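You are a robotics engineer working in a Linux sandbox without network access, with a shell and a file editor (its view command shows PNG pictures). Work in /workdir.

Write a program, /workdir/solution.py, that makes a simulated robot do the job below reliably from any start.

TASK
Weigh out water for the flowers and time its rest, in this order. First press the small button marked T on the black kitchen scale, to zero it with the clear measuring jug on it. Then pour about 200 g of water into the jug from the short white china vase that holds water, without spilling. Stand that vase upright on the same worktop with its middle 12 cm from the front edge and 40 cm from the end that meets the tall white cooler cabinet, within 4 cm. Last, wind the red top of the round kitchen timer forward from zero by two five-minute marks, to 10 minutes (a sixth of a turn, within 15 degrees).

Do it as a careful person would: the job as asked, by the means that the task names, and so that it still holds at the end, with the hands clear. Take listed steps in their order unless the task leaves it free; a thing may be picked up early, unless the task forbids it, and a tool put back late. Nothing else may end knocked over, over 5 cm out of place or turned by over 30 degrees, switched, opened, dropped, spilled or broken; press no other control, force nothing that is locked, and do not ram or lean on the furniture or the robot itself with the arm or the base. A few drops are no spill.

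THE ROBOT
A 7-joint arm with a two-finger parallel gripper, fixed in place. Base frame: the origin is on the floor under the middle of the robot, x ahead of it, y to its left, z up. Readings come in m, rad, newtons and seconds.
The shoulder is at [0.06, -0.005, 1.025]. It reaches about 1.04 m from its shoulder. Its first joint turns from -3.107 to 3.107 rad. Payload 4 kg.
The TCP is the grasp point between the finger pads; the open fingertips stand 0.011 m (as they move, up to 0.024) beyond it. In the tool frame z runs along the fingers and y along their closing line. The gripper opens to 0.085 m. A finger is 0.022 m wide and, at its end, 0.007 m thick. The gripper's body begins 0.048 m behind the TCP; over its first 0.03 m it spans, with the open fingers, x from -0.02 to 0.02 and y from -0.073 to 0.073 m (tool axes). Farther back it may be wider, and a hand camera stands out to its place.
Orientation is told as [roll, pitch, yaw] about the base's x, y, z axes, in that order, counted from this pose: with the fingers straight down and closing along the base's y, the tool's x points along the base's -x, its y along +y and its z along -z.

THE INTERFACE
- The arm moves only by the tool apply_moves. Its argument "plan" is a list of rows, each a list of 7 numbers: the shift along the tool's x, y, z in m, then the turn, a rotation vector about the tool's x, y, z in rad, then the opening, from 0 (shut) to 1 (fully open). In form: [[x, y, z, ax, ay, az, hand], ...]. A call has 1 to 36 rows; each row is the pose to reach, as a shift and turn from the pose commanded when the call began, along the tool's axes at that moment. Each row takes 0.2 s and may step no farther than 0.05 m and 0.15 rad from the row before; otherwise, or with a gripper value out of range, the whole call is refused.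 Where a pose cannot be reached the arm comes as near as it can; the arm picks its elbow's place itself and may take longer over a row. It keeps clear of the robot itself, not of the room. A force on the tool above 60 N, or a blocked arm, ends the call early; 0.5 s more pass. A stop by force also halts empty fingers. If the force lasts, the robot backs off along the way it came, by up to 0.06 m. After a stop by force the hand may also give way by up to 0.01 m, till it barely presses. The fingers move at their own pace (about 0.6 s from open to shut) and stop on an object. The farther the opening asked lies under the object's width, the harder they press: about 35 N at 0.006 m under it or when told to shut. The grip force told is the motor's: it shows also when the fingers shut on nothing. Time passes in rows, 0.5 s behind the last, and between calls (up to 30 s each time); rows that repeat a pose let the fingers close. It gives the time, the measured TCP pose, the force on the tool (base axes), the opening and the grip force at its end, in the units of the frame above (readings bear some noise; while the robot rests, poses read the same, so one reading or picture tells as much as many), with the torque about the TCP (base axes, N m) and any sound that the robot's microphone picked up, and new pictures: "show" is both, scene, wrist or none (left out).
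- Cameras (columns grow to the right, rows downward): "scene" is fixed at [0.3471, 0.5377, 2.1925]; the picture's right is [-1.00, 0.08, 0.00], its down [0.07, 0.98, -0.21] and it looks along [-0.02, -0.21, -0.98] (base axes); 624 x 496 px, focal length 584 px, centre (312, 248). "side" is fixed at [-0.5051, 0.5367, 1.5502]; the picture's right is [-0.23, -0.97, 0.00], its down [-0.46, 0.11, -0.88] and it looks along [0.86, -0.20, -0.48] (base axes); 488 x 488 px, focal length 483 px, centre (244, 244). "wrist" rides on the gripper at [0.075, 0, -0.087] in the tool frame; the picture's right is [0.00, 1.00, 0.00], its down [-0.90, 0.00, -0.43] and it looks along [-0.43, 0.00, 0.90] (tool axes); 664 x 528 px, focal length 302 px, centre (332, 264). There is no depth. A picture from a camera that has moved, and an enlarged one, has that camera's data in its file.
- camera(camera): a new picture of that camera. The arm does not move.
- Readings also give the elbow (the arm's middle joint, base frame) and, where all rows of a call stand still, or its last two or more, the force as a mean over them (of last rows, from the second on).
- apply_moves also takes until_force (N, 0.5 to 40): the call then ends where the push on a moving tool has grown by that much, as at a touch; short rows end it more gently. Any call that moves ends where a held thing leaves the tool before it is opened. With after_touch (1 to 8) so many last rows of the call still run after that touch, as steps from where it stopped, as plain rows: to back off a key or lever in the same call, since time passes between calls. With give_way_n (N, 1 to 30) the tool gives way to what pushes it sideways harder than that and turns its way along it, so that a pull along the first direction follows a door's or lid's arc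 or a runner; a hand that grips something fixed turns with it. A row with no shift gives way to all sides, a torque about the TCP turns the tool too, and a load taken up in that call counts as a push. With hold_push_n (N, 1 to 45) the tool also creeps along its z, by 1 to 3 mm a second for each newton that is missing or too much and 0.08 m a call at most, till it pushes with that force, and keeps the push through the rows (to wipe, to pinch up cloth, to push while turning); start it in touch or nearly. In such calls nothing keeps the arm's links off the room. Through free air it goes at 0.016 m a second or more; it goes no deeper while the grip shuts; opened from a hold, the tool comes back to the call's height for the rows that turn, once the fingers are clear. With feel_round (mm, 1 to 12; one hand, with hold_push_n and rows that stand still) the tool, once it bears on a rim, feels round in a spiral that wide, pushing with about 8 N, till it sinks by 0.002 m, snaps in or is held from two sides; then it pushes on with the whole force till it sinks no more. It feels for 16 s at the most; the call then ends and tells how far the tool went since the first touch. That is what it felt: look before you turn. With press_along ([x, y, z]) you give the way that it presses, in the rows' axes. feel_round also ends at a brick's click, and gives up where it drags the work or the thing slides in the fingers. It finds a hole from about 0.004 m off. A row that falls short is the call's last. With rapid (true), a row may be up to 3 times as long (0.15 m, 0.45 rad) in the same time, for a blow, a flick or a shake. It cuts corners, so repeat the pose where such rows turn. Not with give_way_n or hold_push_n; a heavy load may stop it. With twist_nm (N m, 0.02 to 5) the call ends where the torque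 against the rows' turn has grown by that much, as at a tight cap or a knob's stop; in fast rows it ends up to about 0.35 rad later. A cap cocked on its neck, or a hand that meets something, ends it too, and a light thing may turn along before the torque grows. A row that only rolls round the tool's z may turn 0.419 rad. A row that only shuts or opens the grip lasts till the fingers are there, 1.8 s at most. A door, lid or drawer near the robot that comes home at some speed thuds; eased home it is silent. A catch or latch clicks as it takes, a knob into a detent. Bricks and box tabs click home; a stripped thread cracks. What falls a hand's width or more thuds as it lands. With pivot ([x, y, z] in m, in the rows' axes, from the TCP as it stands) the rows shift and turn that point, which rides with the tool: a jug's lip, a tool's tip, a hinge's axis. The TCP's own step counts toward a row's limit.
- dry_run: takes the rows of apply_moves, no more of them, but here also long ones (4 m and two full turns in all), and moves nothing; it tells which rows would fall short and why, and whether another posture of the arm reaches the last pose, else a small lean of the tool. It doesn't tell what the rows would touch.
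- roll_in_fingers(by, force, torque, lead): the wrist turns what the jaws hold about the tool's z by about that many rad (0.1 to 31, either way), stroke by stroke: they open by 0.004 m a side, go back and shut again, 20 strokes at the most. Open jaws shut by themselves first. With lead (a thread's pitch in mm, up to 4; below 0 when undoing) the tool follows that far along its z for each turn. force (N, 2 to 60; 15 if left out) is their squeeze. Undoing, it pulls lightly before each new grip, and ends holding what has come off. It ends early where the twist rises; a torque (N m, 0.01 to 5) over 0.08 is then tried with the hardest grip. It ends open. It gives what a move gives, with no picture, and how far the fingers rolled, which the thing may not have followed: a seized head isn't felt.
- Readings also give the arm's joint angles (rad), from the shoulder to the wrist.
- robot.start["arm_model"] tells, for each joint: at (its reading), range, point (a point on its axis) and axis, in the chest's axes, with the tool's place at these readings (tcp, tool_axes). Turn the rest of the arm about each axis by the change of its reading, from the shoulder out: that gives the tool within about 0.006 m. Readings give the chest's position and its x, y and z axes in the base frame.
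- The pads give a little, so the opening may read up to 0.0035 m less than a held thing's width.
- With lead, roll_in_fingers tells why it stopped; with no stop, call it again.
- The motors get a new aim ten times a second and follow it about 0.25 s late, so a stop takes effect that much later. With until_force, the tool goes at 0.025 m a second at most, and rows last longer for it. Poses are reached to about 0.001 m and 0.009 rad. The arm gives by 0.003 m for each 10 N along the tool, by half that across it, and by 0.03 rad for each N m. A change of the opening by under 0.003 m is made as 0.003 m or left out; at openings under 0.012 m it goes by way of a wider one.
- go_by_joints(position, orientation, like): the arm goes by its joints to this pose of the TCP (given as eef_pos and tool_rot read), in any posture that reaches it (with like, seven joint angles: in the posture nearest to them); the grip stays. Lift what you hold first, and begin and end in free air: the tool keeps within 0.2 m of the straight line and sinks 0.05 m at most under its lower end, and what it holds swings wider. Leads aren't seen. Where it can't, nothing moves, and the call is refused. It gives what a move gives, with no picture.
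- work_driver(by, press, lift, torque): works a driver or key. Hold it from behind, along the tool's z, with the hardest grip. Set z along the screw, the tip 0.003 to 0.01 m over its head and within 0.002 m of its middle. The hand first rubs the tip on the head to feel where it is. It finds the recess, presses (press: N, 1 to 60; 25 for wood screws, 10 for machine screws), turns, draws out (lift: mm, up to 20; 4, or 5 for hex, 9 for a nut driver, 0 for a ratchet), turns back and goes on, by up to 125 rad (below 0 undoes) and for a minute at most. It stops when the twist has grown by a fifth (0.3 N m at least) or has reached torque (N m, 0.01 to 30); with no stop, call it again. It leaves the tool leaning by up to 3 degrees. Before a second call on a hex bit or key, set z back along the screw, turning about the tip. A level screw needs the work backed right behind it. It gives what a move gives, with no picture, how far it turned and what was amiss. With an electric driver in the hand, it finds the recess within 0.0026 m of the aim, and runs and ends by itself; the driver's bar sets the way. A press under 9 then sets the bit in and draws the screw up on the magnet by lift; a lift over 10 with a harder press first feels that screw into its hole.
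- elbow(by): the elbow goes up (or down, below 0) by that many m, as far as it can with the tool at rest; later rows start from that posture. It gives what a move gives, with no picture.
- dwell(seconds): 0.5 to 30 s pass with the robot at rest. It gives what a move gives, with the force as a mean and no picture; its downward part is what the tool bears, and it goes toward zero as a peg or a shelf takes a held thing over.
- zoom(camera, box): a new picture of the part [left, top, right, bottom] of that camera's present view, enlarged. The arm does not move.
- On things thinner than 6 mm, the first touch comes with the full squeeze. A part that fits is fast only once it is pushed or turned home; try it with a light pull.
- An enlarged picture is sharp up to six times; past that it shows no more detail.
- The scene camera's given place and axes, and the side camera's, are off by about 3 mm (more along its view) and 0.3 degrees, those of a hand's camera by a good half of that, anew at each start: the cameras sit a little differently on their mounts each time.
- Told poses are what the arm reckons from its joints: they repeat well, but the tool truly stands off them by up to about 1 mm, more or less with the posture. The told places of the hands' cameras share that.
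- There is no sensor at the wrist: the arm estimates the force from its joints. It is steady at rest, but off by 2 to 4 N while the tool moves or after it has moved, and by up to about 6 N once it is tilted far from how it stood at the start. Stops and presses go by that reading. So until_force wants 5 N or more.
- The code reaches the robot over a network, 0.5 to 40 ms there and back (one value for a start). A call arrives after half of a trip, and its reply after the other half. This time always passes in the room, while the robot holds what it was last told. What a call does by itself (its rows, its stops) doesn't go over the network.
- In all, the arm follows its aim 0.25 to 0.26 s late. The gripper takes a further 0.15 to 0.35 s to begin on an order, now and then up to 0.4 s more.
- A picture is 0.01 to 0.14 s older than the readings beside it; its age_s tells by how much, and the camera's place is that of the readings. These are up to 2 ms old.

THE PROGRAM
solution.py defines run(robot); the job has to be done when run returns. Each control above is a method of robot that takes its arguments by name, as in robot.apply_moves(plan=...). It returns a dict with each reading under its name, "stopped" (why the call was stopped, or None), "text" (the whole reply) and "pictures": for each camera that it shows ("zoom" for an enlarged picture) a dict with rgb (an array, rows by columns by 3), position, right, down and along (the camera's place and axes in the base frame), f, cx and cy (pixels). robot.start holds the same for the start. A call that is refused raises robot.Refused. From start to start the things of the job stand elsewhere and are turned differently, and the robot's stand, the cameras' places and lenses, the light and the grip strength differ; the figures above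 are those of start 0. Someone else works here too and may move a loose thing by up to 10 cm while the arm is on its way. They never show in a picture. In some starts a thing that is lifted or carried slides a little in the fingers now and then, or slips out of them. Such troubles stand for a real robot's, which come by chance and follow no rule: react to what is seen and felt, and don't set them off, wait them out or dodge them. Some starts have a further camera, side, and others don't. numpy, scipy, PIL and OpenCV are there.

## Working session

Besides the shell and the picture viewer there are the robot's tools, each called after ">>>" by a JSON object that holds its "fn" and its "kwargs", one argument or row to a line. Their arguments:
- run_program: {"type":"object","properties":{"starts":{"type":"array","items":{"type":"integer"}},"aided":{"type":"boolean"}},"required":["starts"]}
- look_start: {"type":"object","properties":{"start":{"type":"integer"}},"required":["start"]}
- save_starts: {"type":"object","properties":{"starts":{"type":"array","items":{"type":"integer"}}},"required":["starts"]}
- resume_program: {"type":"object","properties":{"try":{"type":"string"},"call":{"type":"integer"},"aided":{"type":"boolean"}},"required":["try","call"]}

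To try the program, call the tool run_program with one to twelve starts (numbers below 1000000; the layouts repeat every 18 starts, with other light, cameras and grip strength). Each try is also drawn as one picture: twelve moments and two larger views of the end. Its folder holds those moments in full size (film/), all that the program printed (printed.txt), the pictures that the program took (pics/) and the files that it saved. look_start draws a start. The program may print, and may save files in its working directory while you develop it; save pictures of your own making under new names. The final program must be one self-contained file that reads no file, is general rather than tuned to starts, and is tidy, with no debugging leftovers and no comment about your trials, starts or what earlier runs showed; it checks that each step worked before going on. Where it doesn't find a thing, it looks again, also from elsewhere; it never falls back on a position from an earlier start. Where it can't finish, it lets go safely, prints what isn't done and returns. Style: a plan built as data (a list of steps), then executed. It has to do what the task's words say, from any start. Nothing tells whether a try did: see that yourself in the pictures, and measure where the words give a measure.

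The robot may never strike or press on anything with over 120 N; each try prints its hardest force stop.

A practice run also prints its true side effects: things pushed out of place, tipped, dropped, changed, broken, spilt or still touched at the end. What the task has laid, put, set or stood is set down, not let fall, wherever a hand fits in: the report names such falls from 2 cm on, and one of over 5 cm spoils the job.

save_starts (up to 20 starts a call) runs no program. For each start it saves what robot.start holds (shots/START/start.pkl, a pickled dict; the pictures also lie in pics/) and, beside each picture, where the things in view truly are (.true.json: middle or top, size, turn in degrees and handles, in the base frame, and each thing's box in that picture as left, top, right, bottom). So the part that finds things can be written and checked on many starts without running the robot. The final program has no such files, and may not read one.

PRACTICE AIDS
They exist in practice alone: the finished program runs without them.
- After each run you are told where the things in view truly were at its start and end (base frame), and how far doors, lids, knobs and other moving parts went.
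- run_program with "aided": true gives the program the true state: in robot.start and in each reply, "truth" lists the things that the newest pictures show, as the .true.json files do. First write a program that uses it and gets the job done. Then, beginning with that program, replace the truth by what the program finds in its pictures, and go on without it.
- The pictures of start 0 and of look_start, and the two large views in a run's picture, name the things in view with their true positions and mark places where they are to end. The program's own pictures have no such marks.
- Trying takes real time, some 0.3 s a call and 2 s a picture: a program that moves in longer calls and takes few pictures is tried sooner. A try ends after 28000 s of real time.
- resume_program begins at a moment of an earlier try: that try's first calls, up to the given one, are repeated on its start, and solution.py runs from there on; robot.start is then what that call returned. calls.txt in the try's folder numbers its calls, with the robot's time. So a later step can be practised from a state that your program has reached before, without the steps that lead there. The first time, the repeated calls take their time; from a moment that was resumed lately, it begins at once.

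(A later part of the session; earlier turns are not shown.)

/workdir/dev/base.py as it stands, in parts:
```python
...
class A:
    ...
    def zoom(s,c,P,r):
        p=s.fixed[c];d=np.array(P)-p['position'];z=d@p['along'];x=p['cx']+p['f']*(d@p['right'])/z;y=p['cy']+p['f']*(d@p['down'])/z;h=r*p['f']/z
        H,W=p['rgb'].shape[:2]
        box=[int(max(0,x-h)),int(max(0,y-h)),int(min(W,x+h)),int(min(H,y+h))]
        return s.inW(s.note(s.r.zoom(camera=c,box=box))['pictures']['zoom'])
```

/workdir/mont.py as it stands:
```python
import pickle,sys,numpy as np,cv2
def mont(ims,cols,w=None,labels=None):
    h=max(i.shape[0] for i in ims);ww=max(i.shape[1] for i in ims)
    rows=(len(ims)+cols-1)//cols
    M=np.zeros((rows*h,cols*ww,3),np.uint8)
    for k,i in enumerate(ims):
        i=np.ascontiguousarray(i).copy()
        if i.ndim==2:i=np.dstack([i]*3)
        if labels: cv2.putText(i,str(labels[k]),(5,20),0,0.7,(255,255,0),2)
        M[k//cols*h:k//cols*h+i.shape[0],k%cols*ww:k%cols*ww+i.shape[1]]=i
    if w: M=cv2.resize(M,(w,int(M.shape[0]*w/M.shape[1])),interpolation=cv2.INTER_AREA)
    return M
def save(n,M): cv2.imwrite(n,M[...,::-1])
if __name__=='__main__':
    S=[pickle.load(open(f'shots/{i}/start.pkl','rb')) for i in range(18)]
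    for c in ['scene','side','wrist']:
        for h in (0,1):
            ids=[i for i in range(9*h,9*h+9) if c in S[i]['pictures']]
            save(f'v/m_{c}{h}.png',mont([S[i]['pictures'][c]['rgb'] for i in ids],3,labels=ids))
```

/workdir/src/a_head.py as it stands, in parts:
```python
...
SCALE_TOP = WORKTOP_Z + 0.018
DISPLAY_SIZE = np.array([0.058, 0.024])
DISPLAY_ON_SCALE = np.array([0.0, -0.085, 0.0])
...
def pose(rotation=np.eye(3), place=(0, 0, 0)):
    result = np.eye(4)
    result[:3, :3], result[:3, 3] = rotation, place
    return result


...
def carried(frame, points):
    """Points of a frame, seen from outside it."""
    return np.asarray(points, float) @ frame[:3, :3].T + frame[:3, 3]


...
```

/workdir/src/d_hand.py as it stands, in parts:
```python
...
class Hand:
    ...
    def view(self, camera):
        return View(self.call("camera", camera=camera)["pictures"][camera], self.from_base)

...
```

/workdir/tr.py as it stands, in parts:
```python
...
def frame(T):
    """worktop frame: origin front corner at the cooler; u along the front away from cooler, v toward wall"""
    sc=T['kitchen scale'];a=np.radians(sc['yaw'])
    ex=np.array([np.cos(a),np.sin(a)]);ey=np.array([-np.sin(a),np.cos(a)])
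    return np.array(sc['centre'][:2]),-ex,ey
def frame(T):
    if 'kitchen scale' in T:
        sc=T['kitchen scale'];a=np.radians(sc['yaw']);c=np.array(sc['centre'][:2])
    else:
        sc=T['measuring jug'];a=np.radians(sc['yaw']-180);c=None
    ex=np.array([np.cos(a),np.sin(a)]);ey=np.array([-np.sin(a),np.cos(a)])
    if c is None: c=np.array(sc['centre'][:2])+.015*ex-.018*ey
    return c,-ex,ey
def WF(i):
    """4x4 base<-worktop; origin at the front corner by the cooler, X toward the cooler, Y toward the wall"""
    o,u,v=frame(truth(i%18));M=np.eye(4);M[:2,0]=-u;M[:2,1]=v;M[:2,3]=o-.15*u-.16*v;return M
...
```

View /workdir/v/m_scene0.png

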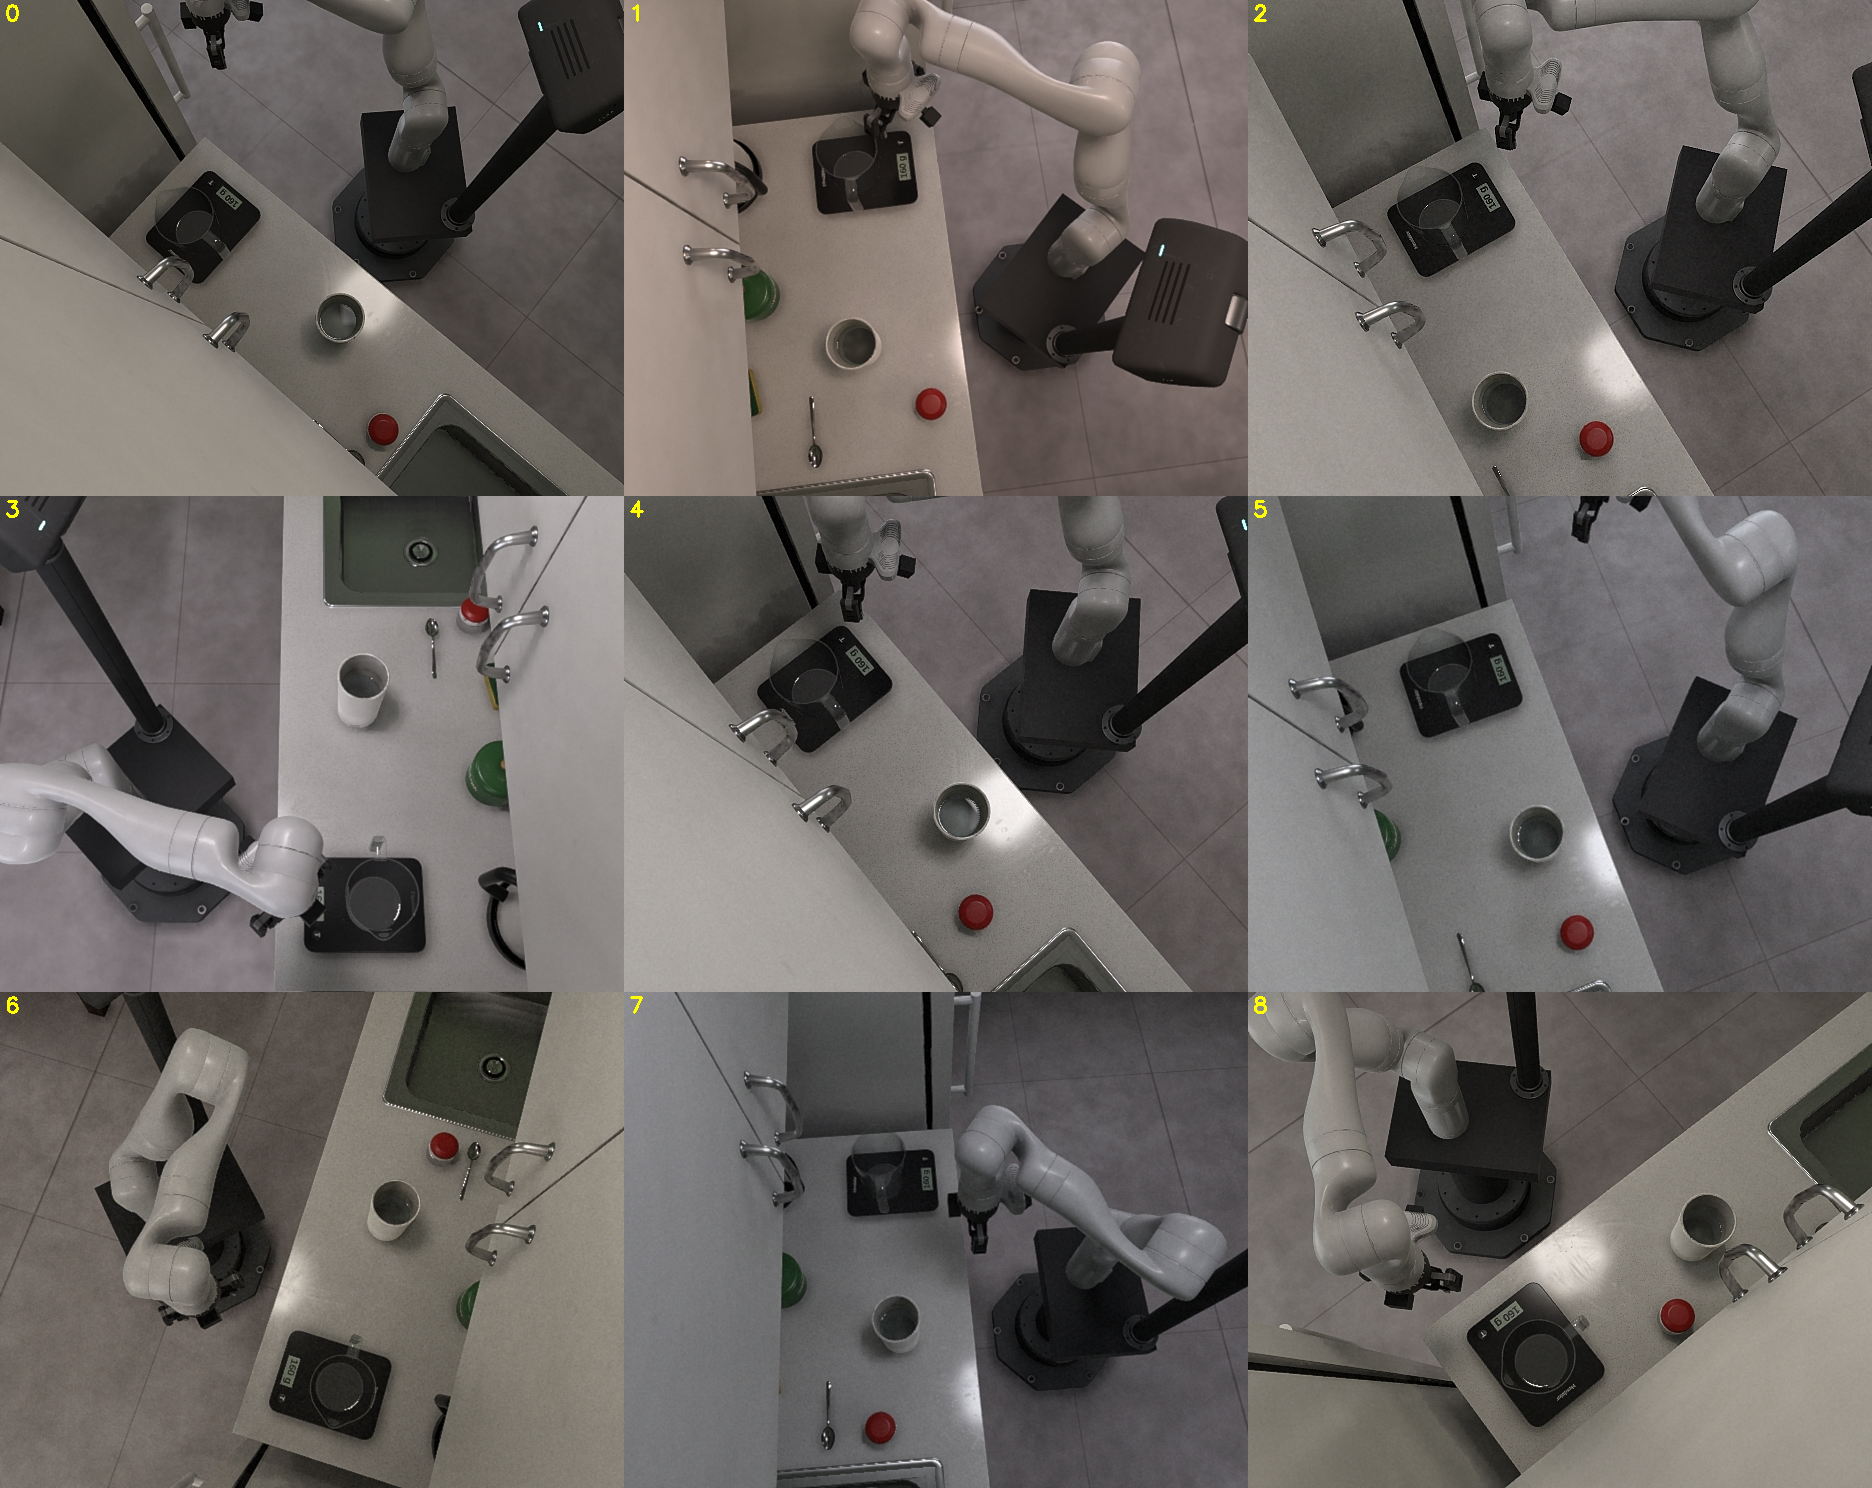

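View /workdir/v/m_scene1.png

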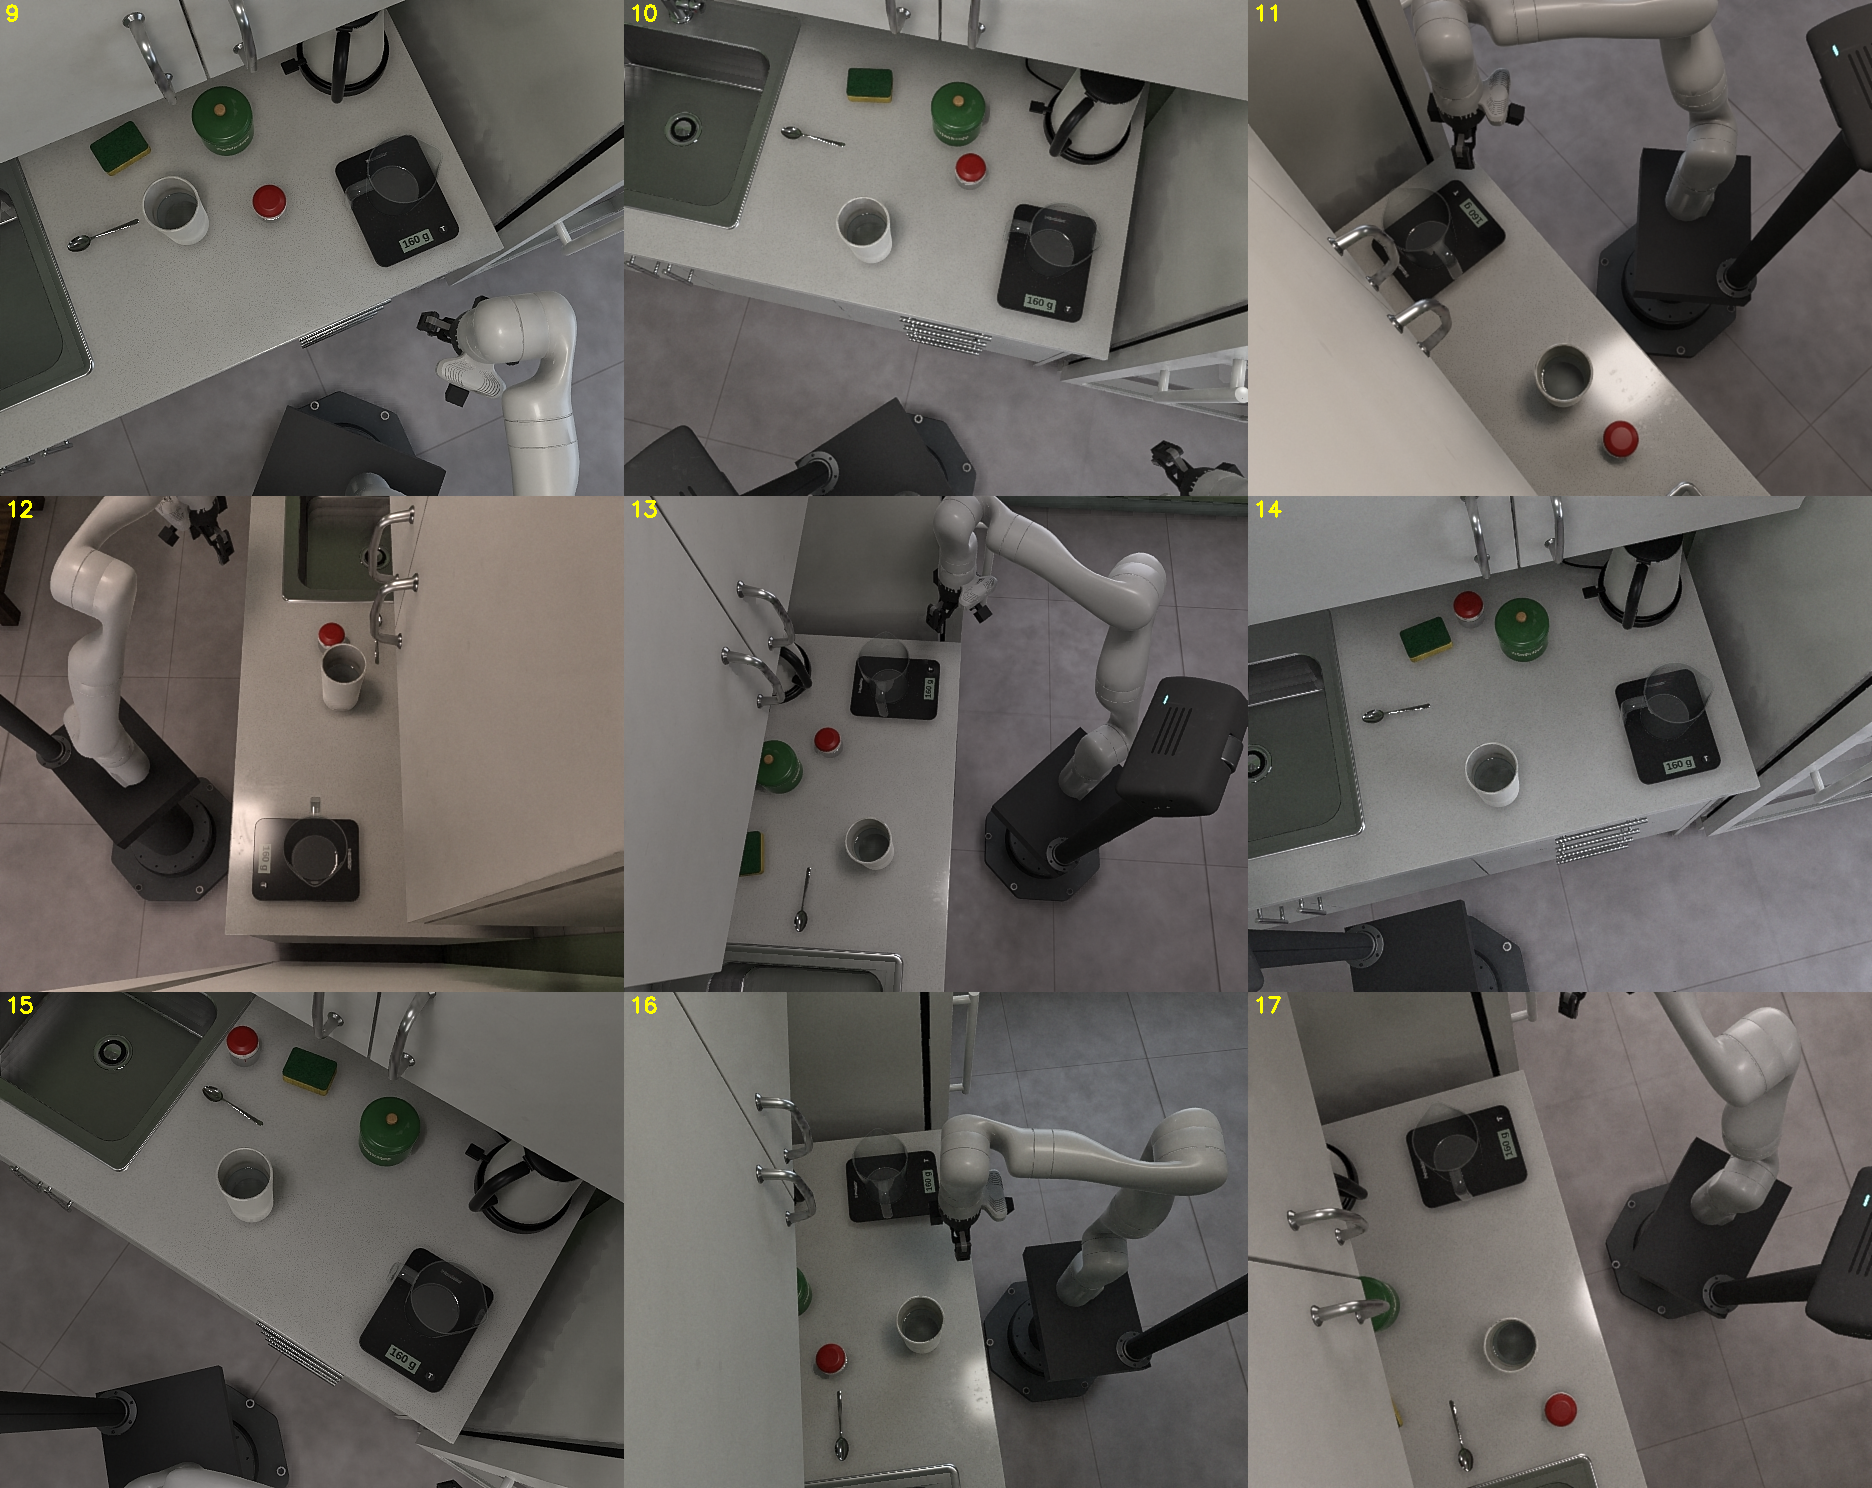

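```bash
cd /workdir; cat dev/e3.py | head -80; cat dev/e6.py; cat dev/plan0.py | head -120
```

```text
def boot(robot):
    st=pickle.loads(ST)
    now=robot.start
    class R:
        start=st
        def __getattr__(s,k): return getattr(robot,k)
    a=A(R());a.fixed={c:a.inW(p) for c,p in st['pictures'].items()};a.note(now);a.open=min(1,now['grip_width']/.085)
    return a,Kin(st,a.Wi)
def vase(a):
    a.note(a.r.camera(camera='side'))
    t=a.T0['china posy vase'];T=a.now();c=a.true('china posy vase')
    print('   vase',c,'tilt',t['tilt'],t['foot_top_z'],'in hand',T[:3,:3].T@(c-T[:3,3]),'tool tilt',np.degrees(np.arccos(-T[2,2])).round(1))
def run(robot):
    a,K=boot(robot)
    vase(a)
    a.grip(.15);a.grip(0);vase(a)
    T=a.now();T[2,3]+=.02;a.go(T,v=.005);vase(a);a.cam('wrist');a.zoom('side',a.true('china posy vase')+[0,0,.03],.14)
    print(a.r.dwell(seconds=5)['text']);vase(a)
    T[2,3]+=.06;a.go(T,v=.01);vase(a)
    for k in range(4):
        T[:3,:3]=rot([0,1,0],-10)@T[:3,:3];a.go(T,w=.04);vase(a)
    a.cam('wrist');a.zoom('side',a.true('china posy vase')+[0,0,.03],.14)
def st(a):
    a.cam('wrist');d=a.T0['dial'];t=a.T0.get('kitchen timer',{})
    print('   dial',d['now'],a.true('dial'),'base',t.get('yaw'),t.get('centre'),t.get('tilt'))
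def run(robot):
    a=A(robot);a.fixed={c:a.inW(p) for c,p in robot.start['pictures'].items()};M=Arm(robot.start,a.Wi)
    T=a.now();T[:3,3]=[-.35,0,1.17];a.go(T)
    d=a.true('dial');far=np.linalg.norm(d[:2]-M.pt[1,:2])>.72
    az=np.degrees(np.arctan2(*(d-M.pt[1])[1::-1]));lean=45 if far else 15
    def at(z,k,back=0):
        H=hand(az+k,lean);return pose(H,[d[0],d[1],z]-H[:,2]*(.008+back))
    T=at(.96,30,.16);q=M.seeds(T[:3,3]);q,e=M.ik(np.tile(T,(len(q),1,1)),q,40);q=q[e<.002];q=q[np.argmin(abs(q[:,2])+abs(q[:,6]))]
    if a.jump(T,q)['stopped']:return
    z=.961
    a.go(at(z,30),v=.02,hold=1);st(a)
    a.grip(.6);st(a);a.zoom('side',d,.07)
    k=dict(hold_push_n=12,press_along=(a.now()[:3,:3].T@[0,0,-1]).tolist())
    r=a.go(a.now(),hold=4,**k);st(a);print(r['text'][-200:])
    dz=a.now()[2,3]-at(z,30)[2,3]
    r=a.go([at(z+dz,j) for j in range(25,-35,-5)],w=.06,**k);st(a);print(r['text'][-200:])
    a.zoom('side',d,.07);a.grip(1);st(a);a.go(at(z,-30,.1));st(a)
import numpy as np
from scipy.spatial.transform import Rotation as Rot
UP=np.array([0.,0,1])
def turn(axis,deg): return Rot.from_rotvec(np.array(axis,float)/np.linalg.norm(axis)*np.radians(deg)).as_matrix()
def pose(R=np.eye(3),p=(0,0,0)):
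    T=np.eye(4);T[:3,:3]=R;T[:3,3]=p;return T
HAND=np.array([[0,0,.012,.016],[0,0,-.012,.022],[0,.03,-.04,.026],[0,-.03,-.04,.026],[0,.05,-.062,.024],[0,-.05,-.062,.024],[0,0,-.08,.042],[0,0,-.125,.044],[0,0,-.17,.047],[0,0,-.215,.05],[0,0,-.265,.06],
 [-.042,0,-.085,.032],[.085,0,-.1,.025],[.06,.025,-.15,.028],[.06,-.025,-.15,.028]])
class Arm:
    def __init__(s,start,Wi):
        m=start['arm_model'];C=Wi@pose(np.array(start['chest axes']).T,start['chest position'])
        s.at=np.array(m['at']);s.lo,s.hi=np.array(m['range']).T
        s.pt=np.array(m['point'])@C[:3,:3].T+C[:3,3];s.ax=np.array(m['axis'])@C[:3,:3].T;s.ax/=np.linalg.norm(s.ax,axis=1)[:,None]
        s.tool=C@pose(Rot.from_matrix(np.array(m['tool_axes']).T).as_matrix(),m['tcp'])
        s.K=np.array([np.cross(np.eye(3),a) for a in s.ax]);s.Wi=Wi
    def fk(s,q):
        G=np.broadcast_to(np.eye(3),(len(q),3,3));t=np.zeros((len(q),3));P=[];X=[]
        for i in range(7):
            P.append(G@s.pt[i]+t);X.append(G@s.ax[i]);d=(q[:,i]-s.at[i])[:,None,None]
            G=G@(np.eye(3)+np.sin(d)*s.K[i]+(1-np.cos(d))*(s.K[i]@s.K[i]));t=P[-1]-G@s.pt[i]
        return G@s.tool[:3,:3],G@s.tool[:3,3]+t,np.stack(P,1),np.stack(X,1)
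    def ik(s,T,q,n):
        for k in range(n+1):
            R,p,P,X=s.fk(q)
            e=np.c_[T[:,:3,3]-p,Rot.from_matrix(T[:,:3,:3]@R.transpose(0,2,1)).as_rotvec()]
            if k==n:break
            Jt=np.concatenate([np.cross(X,p[:,None]-P),X],2)
            d=(Jt@np.linalg.solve(Jt.transpose(0,2,1)@Jt+1e-4*np.eye(6),e[...,None]))[...,0]
            q=np.clip(q+d*np.minimum(1,.4/(abs(d).max(1,keepdims=True)+1e-9)),s.lo,s.hi)
        return q,np.linalg.norm(e*[1,1,1,.3,.3,.3],axis=1)
    def balls(s,q):
        R,p,P,X=s.fk(q)
        C=[HAND[:,:3]@R.transpose(0,2,1)+p[:,None]];r=list(HAND[:,3])
        for a,b,n,rr in((1,3,7,.062),(3,5,6,.06)):
            C.append(np.linspace(P[:,a],P[:,b],n,axis=1)[:,1:-1]);r+=[rr]*(n-2)
        for j,rr in((3,.056),(5,.05)):
            C.append(P[:,j,None]+np.array([-.03,.03])[:,None]*X[:,j,None]);r+=[rr]*2
        return np.concatenate(C,1),np.array(r)
    def seeds(s,p):
        d=p-s.pt[1];x=np.cross(s.ax[1],UP);a=s.at[0]+np.arctan2(x[0]*d[1]-x[1]*d[0],x[:2]@d[:2]);a=(a+np.pi)%(2*np.pi)-np.pi
        return np.array([[a+.6*sw,.5+.3*abs(sw),-sw,1.3,.3*sw,1.4,j7] for sw in(-1.8,-1.2,-.6,0,.6,1.2,1.8) for j7 in(-1.5,1.5)])
BOX=np.array([[-2,0,0,0,.7,.91],[-2,.61,0,1,1,3],[-.8,.29,1.42,0,.7,2.2],[-.47,.245,1.45,-.33,.3,1.63],[.055,0,0,.7,.7,2.2],[.09,-.067,.88,.12,0,1.27]])
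def gap(C,r,cyl):
    g=np.full(C.shape[:-1],9.)
    for b in BOX:
        d=np.maximum(b[:3]-C,C-b[3:]);g=np.minimum(g,np.linalg.norm(np.maximum(d,0),axis=-1)+np.minimum(d.max(-1),0))
    for x,y,rr,z0,z1 in cyl:
        a=np.hypot(C[...,0]-x,C[...,1]-y)-rr;b=np.maximum(C[...,2]-z1,z0-C[...,2]);g=np.minimum(g,np.hypot(np.maximum(a,0),np.maximum(b,0))+np.minimum(np.maximum(a,b),0))
    return (g-r).min(-1)
def sight(C,r,a,b):
    d=(b-a)/np.linalg.norm(b-a);D=C-a;t=np.clip(D@d,0,None)
    return (np.linalg.norm(D-t[...,None]*d,axis=-1)-r).min(-1)
def gripof(side,beta=0):
    return pose(turn([0,1,0],3.4)@turn([1,0,0],beta)@turn(UP,90*side)@np.diag([1.,-1,-1]),[.0443,0,.146])
def stand(x,y,z,az): return pose(turn(UP,az),[x,y,z])
def tipped(lip,th,az):
    R=turn(UP,az)@turn([0,1,0],-th);return pose(R,np.array(lip)-R@[-.048,0,.16])
def between(a,b,n):
    rv=Rot.from_matrix(a[:3,:3].T@b[:3,:3]).as_rotvec()
    return [pose(a[:3,:3]@Rot.from_rotvec(rv*t).as_matrix(),a[:3,3]+(b[:3,3]-a[:3,3])*t) for t in np.arange(1,n+1)/n]
```

```bash
cd /workdir; ls runs/006_start0/pics | head -60; cat runs/006_start0/pics/$(ls runs/006_start0/pics | grep zoom | grep json | head -1); cat runs/006_start0/calls.txt | cut -c1-160 | head -70; df -h . | tail -1
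```

```text
000_scene.json
000_scene.png
000_side.json
000_side.png
000_wrist.json
000_wrist.png
012_wrist.json
012_wrist.png
021_side.json
021_side.png
023_zoom.json
023_zoom.png
026_zoom.json
026_zoom.png
028_zoom.json
028_zoom.png
030_zoom.json
030_zoom.png
033_zoom.json
033_zoom.png
035_zoom.json
035_zoom.png
037_zoom.json
037_zoom.png
040_zoom.json
040_zoom.png
042_zoom.json
042_zoom.png
044_zoom.json
044_zoom.png
047_zoom.json
047_zoom.png
049_zoom.json
049_zoom.png
051_zoom.json
051_zoom.png
054_zoom.json
054_zoom.png
056_zoom.json
056_zoom.png
058_zoom.json
058_zoom.png
059_zoom.json
059_zoom.png
060_wrist.json
060_wrist.png
063_zoom.json
063_zoom.png
065_zoom.json
065_zoom.png
067_zoom.json
067_zoom.png
070_zoom.json
070_zoom.png
072_zoom.json
072_zoom.png
074_zoom.json
074_zoom.png
077_zoom.json
077_zoom.png
{"position": [-0.5051, 0.5367, 1.5502], "right": [-0.228, -0.9737, 0.0], "down": [-0.4629, 0.1084, -0.8797], "along": [0.8566, -0.2006, -0.4754], "f": 1771.7, "cx": 88.1, "cy": 403.6, "age_s": 0.106}1 15.3 s go_by_joints
2 17.6 s apply_moves
3 18.9 s apply_moves
4 21.1 s apply_moves
5 22.4 s apply_moves
6 24.9 s apply_moves
7 31.8 s go_by_joints
8 33.9 s apply_moves
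9 33.9 s camera
10 35.2 s apply_moves
11 36.4 s apply_moves
12 37.5 s apply_moves
13 39.6 s apply_moves
14 47.4 s apply_moves
15 48.7 s apply_moves
16 48.7 s camera
17 50.5 s apply_moves
18 50.5 s zoom
19 53.0 s dwell
20 53.0 s zoom
21 54.4 s apply_moves
22 54.4 s zoom
23 56.9 s dwell
24 57.0 s zoom
25 58.3 s apply_moves
26 58.3 s zoom
27 60.9 s dwell
28 60.9 s zoom
29 62.2 s apply_moves
30 62.2 s zoom
31 64.8 s dwell
32 64.8 s zoom
33 66.3 s apply_moves
34 66.3 s zoom
35 68.8 s dwell
36 68.9 s zoom
37 70.2 s apply_moves
38 70.2 s zoom
39 72.8 s dwell
40 72.8 s zoom
41 74.1 s apply_moves
42 74.1 s zoom
43 76.7 s dwell
44 76.7 s zoom
45 78.0 s apply_moves
46 78.1 s zoom
47 80.6 s dwell
48 80.6 s zoom
49 80.7 s zoom
50 80.7 s camera
51 82.0 s apply_moves
52 82.1 s zoom
53 84.6 s dwell
54 84.6 s zoom
55 86.0 s apply_moves
56 86.0 s zoom
57 88.5 s dwell
58 88.6 s zoom
59 89.9 s apply_moves
60 89.9 s zoom
61 92.5 s dwell
62 92.5 s zoom
63 94.0 s apply_moves
64 94.0 s zoom
65 96.6 s dwell
66 96.6 s zoom
/dev/vda        252G  1.6G   80G   2% /
```

```bash
cd /workdir; cat > src/c0_view.py <<'E'
# ---------------------------------------------------------------- pictures

class View:
    """A picture with its camera in the worktop's frame."""

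    def __init__(self, picture, from_base):
        self.rgb = np.asarray(picture["rgb"], np.float32)
        self.grey = self.rgb.mean(2)
        self.eye = carried(from_base, picture["position"])
        self.axes = np.array([picture[name] for name in ("right", "down", "along")]) @ from_base[:3, :3].T
        self.f, self.centre = picture["f"], np.array([picture["cx"], picture["cy"]])
        self.size = np.array(self.grey.shape[::-1])

    def depth(self, points):
        return (points - self.eye) @ self.axes[2]

    def project(self, points):
        depth = np.maximum(self.depth(points), 1e-3)[..., None]
        return self.centre + self.f * ((points - self.eye) @ self.axes[:2].T) / depth

    def holds(self, points):
        return np.all(abs(self.project(points) - self.size / 2) < self.size / 2 - 2, -1)

    def on_level(self, pixels, z):
        rays = np.c_[(pixels - self.centre) / self.f, np.ones(len(pixels))] @ self.axes
        return self.eye + rays * ((z - self.eye[2]) / np.minimum(rays[:, 2:], -1e-3))

    def sample(self, image, points):
        """Values of an image of this view at a grid of points."""
        pixels = (self.project(points) - 0.5).astype(np.float32)
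        return cv2.remap(image, pixels, None, cv2.INTER_LINEAR, borderMode=cv2.BORDER_REPLICATE)

    def smoothed(self, point, length):
        """The grey picture, blurred over a length at a point."""
        return cv2.GaussianBlur(self.grey, (0, 0), max(0.4, length * self.f / self.depth(point)))


def sheet(frame, half_size, step):
    """A grid of points in a frame's level; columns run along its x and rows against its y."""
    columns, rows = (np.arange(-count, count + 1) * step for count in np.round(np.divide(half_size, step)))
    x, y = np.meshgrid(columns, -rows)
    return carried(frame, np.dstack([x, y, np.zeros_like(x)]))


E
cat > lib.py <<'E'
import sys,json,glob,os,pickle
import numpy as np,cv2
from tr import truth,start,WF
from mont import mont,save
def load(*names):
    g={}
    for n in names: exec(compile(open(f'/workdir/src/{n}.py').read(),f'/workdir/src/{n}.py','exec'),g)
    return g
def pic(f):
    p=json.load(open(f[:-4]+'.json'));p['rgb']=cv2.imread(f)[...,::-1];return p
def u8(a,lo=None,hi=None):
    lo=a.min() if lo is None else lo;hi=a.max() if hi is None else hi
    return np.clip((a-lo)/(hi-lo+1e-9)*255,0,255).astype(np.uint8)
E
cat > t.py <<'E'
from lib import *
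globals().update(load('a_head','c0_view'))
Wi=np.linalg.inv(WF(0));ims=[];L=[]
for f in sorted(glob.glob('runs/006_start0/pics/*zoom.png')):
    v=View(pic(f),Wi);P=sheet(pose(np.eye(3),[-.15,.075,.9285]),[.04,.022],.00025)
    if v.holds(P).all(): ims.append(u8(v.sample(v.grey,P)));L.append(os.path.basename(f)[:3]+' %.0f'%v.f)
save('v/a.png',mont(ims,5,labels=L))
E
python3 t.py
```

```text
(no output)
```

View /workdir/v/a.png

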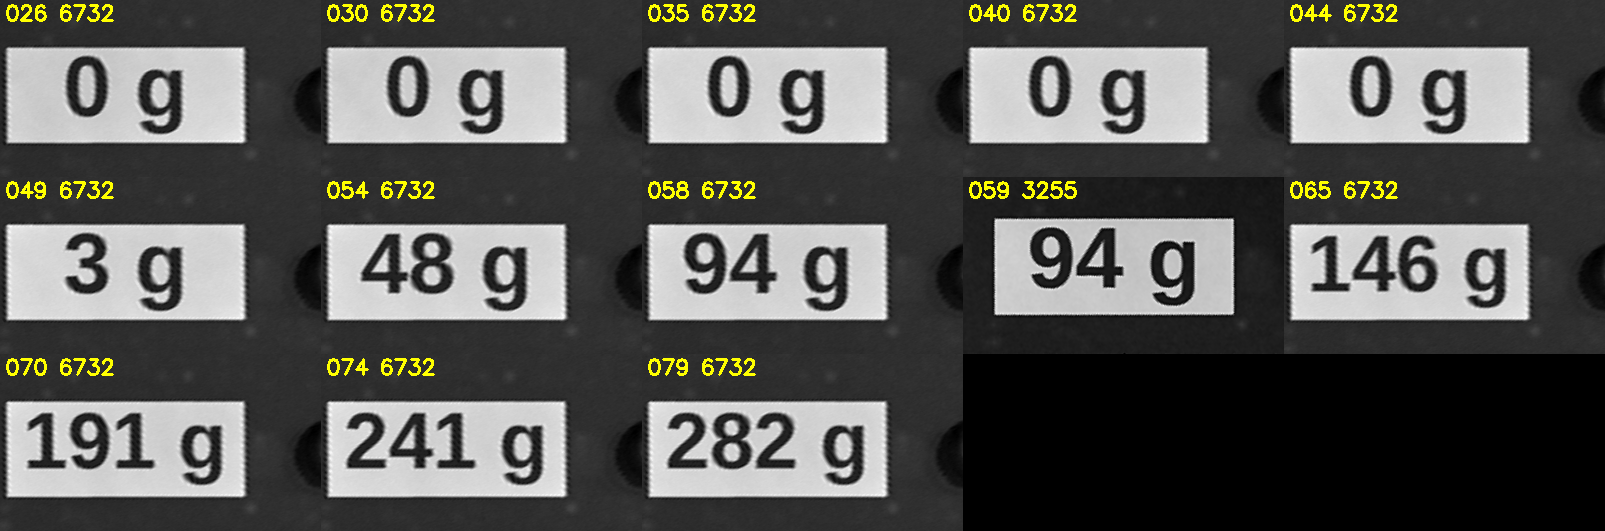

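```bash
cd /workdir; sed -i 's/DISPLAY_SIZE = np.array(\[0.058, 0.024\])/DISPLAY_SIZE = np.array([0.06, 0.024])/' src/a_head.py
cat > src/c1_read.py <<'E'
# ---------------------------------------------------------------- reading the scale

# Signs of the display, each as 20 rows of 12 dots.
SIGNS = {
@@
}


def sign_image(rows):
    dots = [[int(dot) for dot in f"{int(rows[k:k + 3], 16):012b}"] for k in range(0, len(rows), 3)]
    return cv2.GaussianBlur(cv2.resize(np.float32(dots), None, fx=3, fy=3), (0, 0), 1.2)


def display_cells(view, scale):
    """For each number of digits, the display cut into the cells of these digits and of the unit."""
    step = 0.00025
    display = scale @ pose(place=DISPLAY_ON_SCALE)
    patch = view.sample(view.smoothed(display[:3, 3], step / 2), sheet(display, DISPLAY_SIZE / 2 + 0.018, step))
    width, height = np.round(DISPLAY_SIZE / step).astype(int)
    window = np.pad(np.ones((height, width), np.float32), 8)
    window[14:-14, 18:-18] = window[8:-8, 8:-8].mean() * 0.7
    left, top = np.add(cv2.minMaxLoc(cv2.matchTemplate(patch, window, cv2.TM_CCOEFF_NORMED))[3], 8)
    lit = patch[top + 3:top + height - 3, left + 3:left + width - 3]
    ink = np.pad(1 - lit / np.maximum(cv2.morphologyEx(lit, cv2.MORPH_CLOSE, np.ones((25, 25))), 1), 3)
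    for digits in (1, 2, 3):
        ems = 0.556 * digits + 0.889
        em = min(86, 205 / ems)
        middles = np.r_[0.556 * (np.arange(digits) + 0.5), ems - 0.31] - ems / 2
        zoom = em / 86 * 4 / 3
        yield [cv2.warpAffine(ink, np.array([[zoom, 0, width / 2 + middle * em - 21 * zoom], [0, zoom, 47 - 33 * zoom]]),
                              (42, 66), flags=cv2.INTER_LINEAR | cv2.WARP_INVERSE_MAP) for middle in middles]


def read_display(view, scale):
    """The grams that the scale shows, or None where they can't be told for sure."""
    signs = {sign: sign_image(rows) for sign, rows in SIGNS.items()}
    for cells in display_cells(view, scale):
        text = ""
        for cell in cells:
            fits = sorted((cv2.matchTemplate(cell, image, cv2.TM_CCOEFF_NORMED).max(), sign) for sign, image in signs.items())
            text += fits[-1][1] if fits[-1][0] > 0.8 and fits[-1][0] - fits[-2][0] > 0.03 else "?"
        if text[:-1].isdigit() and text[-1] == "g":
            return int(text[:-1])
    return None


E
cat > glyph.py <<'E'
from lib import *
import re
src=open('src/c1_read.py').read()
if '@@' in src: open('src/c1_read.py','w').write(src.replace('@@\n',''))
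globals().update(load('a_head','c0_view','c1_read'))
Wi=np.linalg.inv(WF(0));sc=pose(place=[-.15,.16,.928])
S=[(View(pic(f'runs/006_start0/pics/{k:03d}_zoom.png'),Wi),sc,t) for k,t in {26:0,49:3,54:48,58:94,59:94,65:146,70:191,74:241,79:282}.items()]
if os.path.exists('ocr_set.pkl'): S+=[(View(p,Wi),sc,t) for p,Wi,sc,t in pickle.load(open('ocr_set.pkl','rb'))]
G={};ims=[]
for v,sc,t in S:
    cells=list(display_cells(v,sc))[len(str(t))-1]
    for c,ch in zip(cells,str(t)+'g'):
        c=c/np.percentile(c,95);G.setdefault(ch,[]).append(c);ims.append(u8(c,0,1))
for ch,pts in {'5':[[(33,10),(11,10),(9,27),(16,23),(24,23),(32,28),(34,36),(31,44),(22,48),(13,46),(8,41)]],'7':[[(7,10),(34,10),(24,26),(19,38),(18,49)]]}.items():
    if ch not in G:
        c=np.zeros((66,42),np.float32);cv2.polylines(c,[np.array(p) for p in pts],False,1,7);G[ch]=[c]
out=[]
for ch in '0123456789g':
    m=np.mean(G[ch],0);d=cv2.resize(m[3:63,3:39],(12,20),interpolation=cv2.INTER_AREA)>.5
    out.append(f'    "{ch}": "'+''.join('%03x'%int(''.join('1' if b else '0' for b in r),2) for r in d)+'",\n')
    ims+= [u8(m,0,1),u8(np.pad(sign_image(out[-1].split('"')[3]),3),0,1)]
s=open('src/c1_read.py').read()
s=re.sub(r'SIGNS = \{\n.*?\}\n','SIGNS = {\n'+''.join(out)+'}\n',s,flags=re.S);open('src/c1_read.py','w').write(s)
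save('v/a.png',cv2.resize(mont(ims[-60:],17),None,fx=2,fy=2))
globals().update(load('a_head','c0_view','c1_read'))
print([(t,read_display(v,sc)) for v,sc,t in S if t!=read_display(v,sc)],len(S),{k:len(v) for k,v in G.items()})
E
python3 glyph.py
```

```text
[] 9 {'0': 1, 'g': 9, '3': 1, '4': 5, '8': 2, '9': 3, '1': 4, '6': 1, '2': 3, '5': 1, '7': 1}
```

View /workdir/v/a.png

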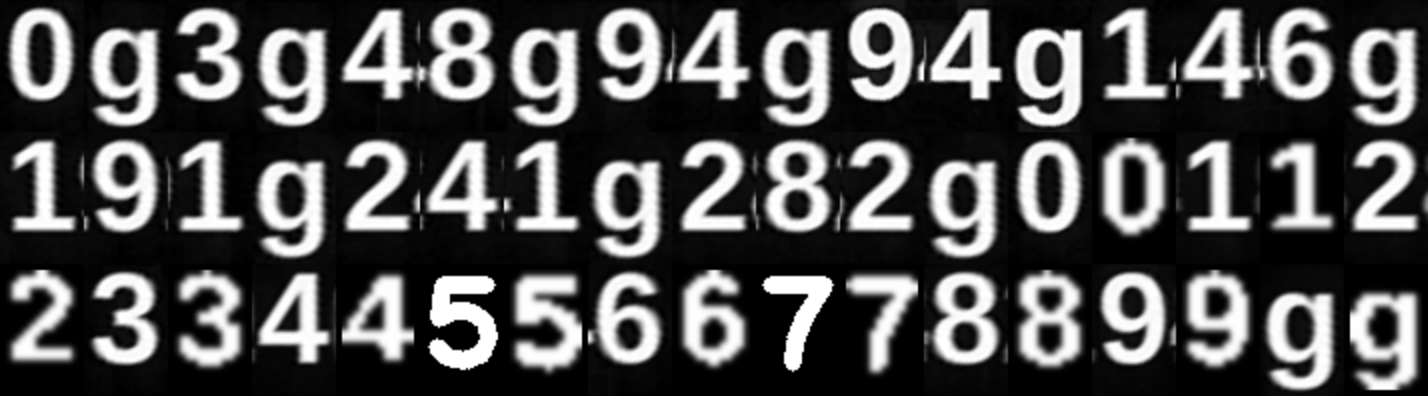

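```bash
cd /workdir; python3 - <<'E'
s=open('src/c1_read.py').read()
s=s.replace('20 rows of 12 dots','24 rows of 16 dots').replace('f"{int(rows[k:k + 3], 16):012b}"] for k in range(0, len(rows), 3)','f"{int(rows[k:k + 4], 16):016b}"] for k in range(0, len(rows), 4)').replace('fx=3, fy=3','fx=2.5, fy=2.5')
s=s.replace('middle * em - 21 * zoom','middle * em - 22 * zoom').replace('(42, 66)','(46, 66)')
open('src/c1_read.py','w').write(s)
s=open('glyph.py').read()
s=s.replace('(66,42)','(66,46)').replace('m[3:63,3:39],(12,20)','m[3:63,3:43],(16,24)').replace('%03x','%04x').replace("np.array(p) for p in pts","np.array(p)+[2,-1] for p in pts")
s=s.replace("globals().update(load('a_head','c0_view','c1_read'))\nWi","s=open('src/c1_read.py').read()\nglobals().update(load('a_head','c0_view','c1_read'))\nWi")
open('glyph.py','w').write(s)
E
python3 glyph.py; grep -A12 '^SIGNS' src/c1_read.py
```

```text
[] 9 {'0': 1, 'g': 9, '3': 1, '4': 5, '8': 2, '9': 3, '1': 4, '6': 1, '2': 3, '5': 1, '7': 1}
SIGNS = {
    "0": "00000fe01ff03ef03c7838383838783c783c783c783c783c3838383838783c781ff00fe007c000000000000000000000",
    "1": "000007c00fc03fc03bc033c003c003c003c003c003c003c003c003c003c003c03ffc3ffc000000000000000000000000",
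    "2": "00000fe01ff03ef8387838380078007800f001f003e007c00f001e003c003c007ffc7ffc000000000000000000000000",
    "3": "00000fe03ff03cf8787830380078007803f007e007f00078003c103c783c7c783ff81ff007c000000000000000000000",
    "4": "000000f001f003f003f007f00e700e701c703870387070707ffc7ffe7ffc007000700070002000000000000000000000",
    "5": "00001ffc1ffe3ffc3c003c003fe03ff03ffc3ffc383e001e001e001e381e3c7c3ffc1ff80fe000800000000000000000",
    "6": "00000fe01ff03ef83c70380078007be07ff07ff87c787838783c383c38383c781ff00ff0038000000000000000000000",
    "7": "00003ffc7ffe7ffe003c003c007800f000f001e001e003c003c003c00380038007800780078003000000000000000000",
    "8": "00000fe03ff83c783838383838383c781ff00fe03ef83838783c783c783c3c3c3ff81ff007c000000000000000000000",
    "9": "00000fe03ff03cf8787878387838783c787c3cfc3ffc1fbc003d003938793c783ff01fe0078000000000000000000000",
    "g": "000000000000000000001fbc3ffc7cfc787c783c703c703c703c783c787c7c7c3ffc1fbc003c003c38783ff81ff00fc0",
}
```

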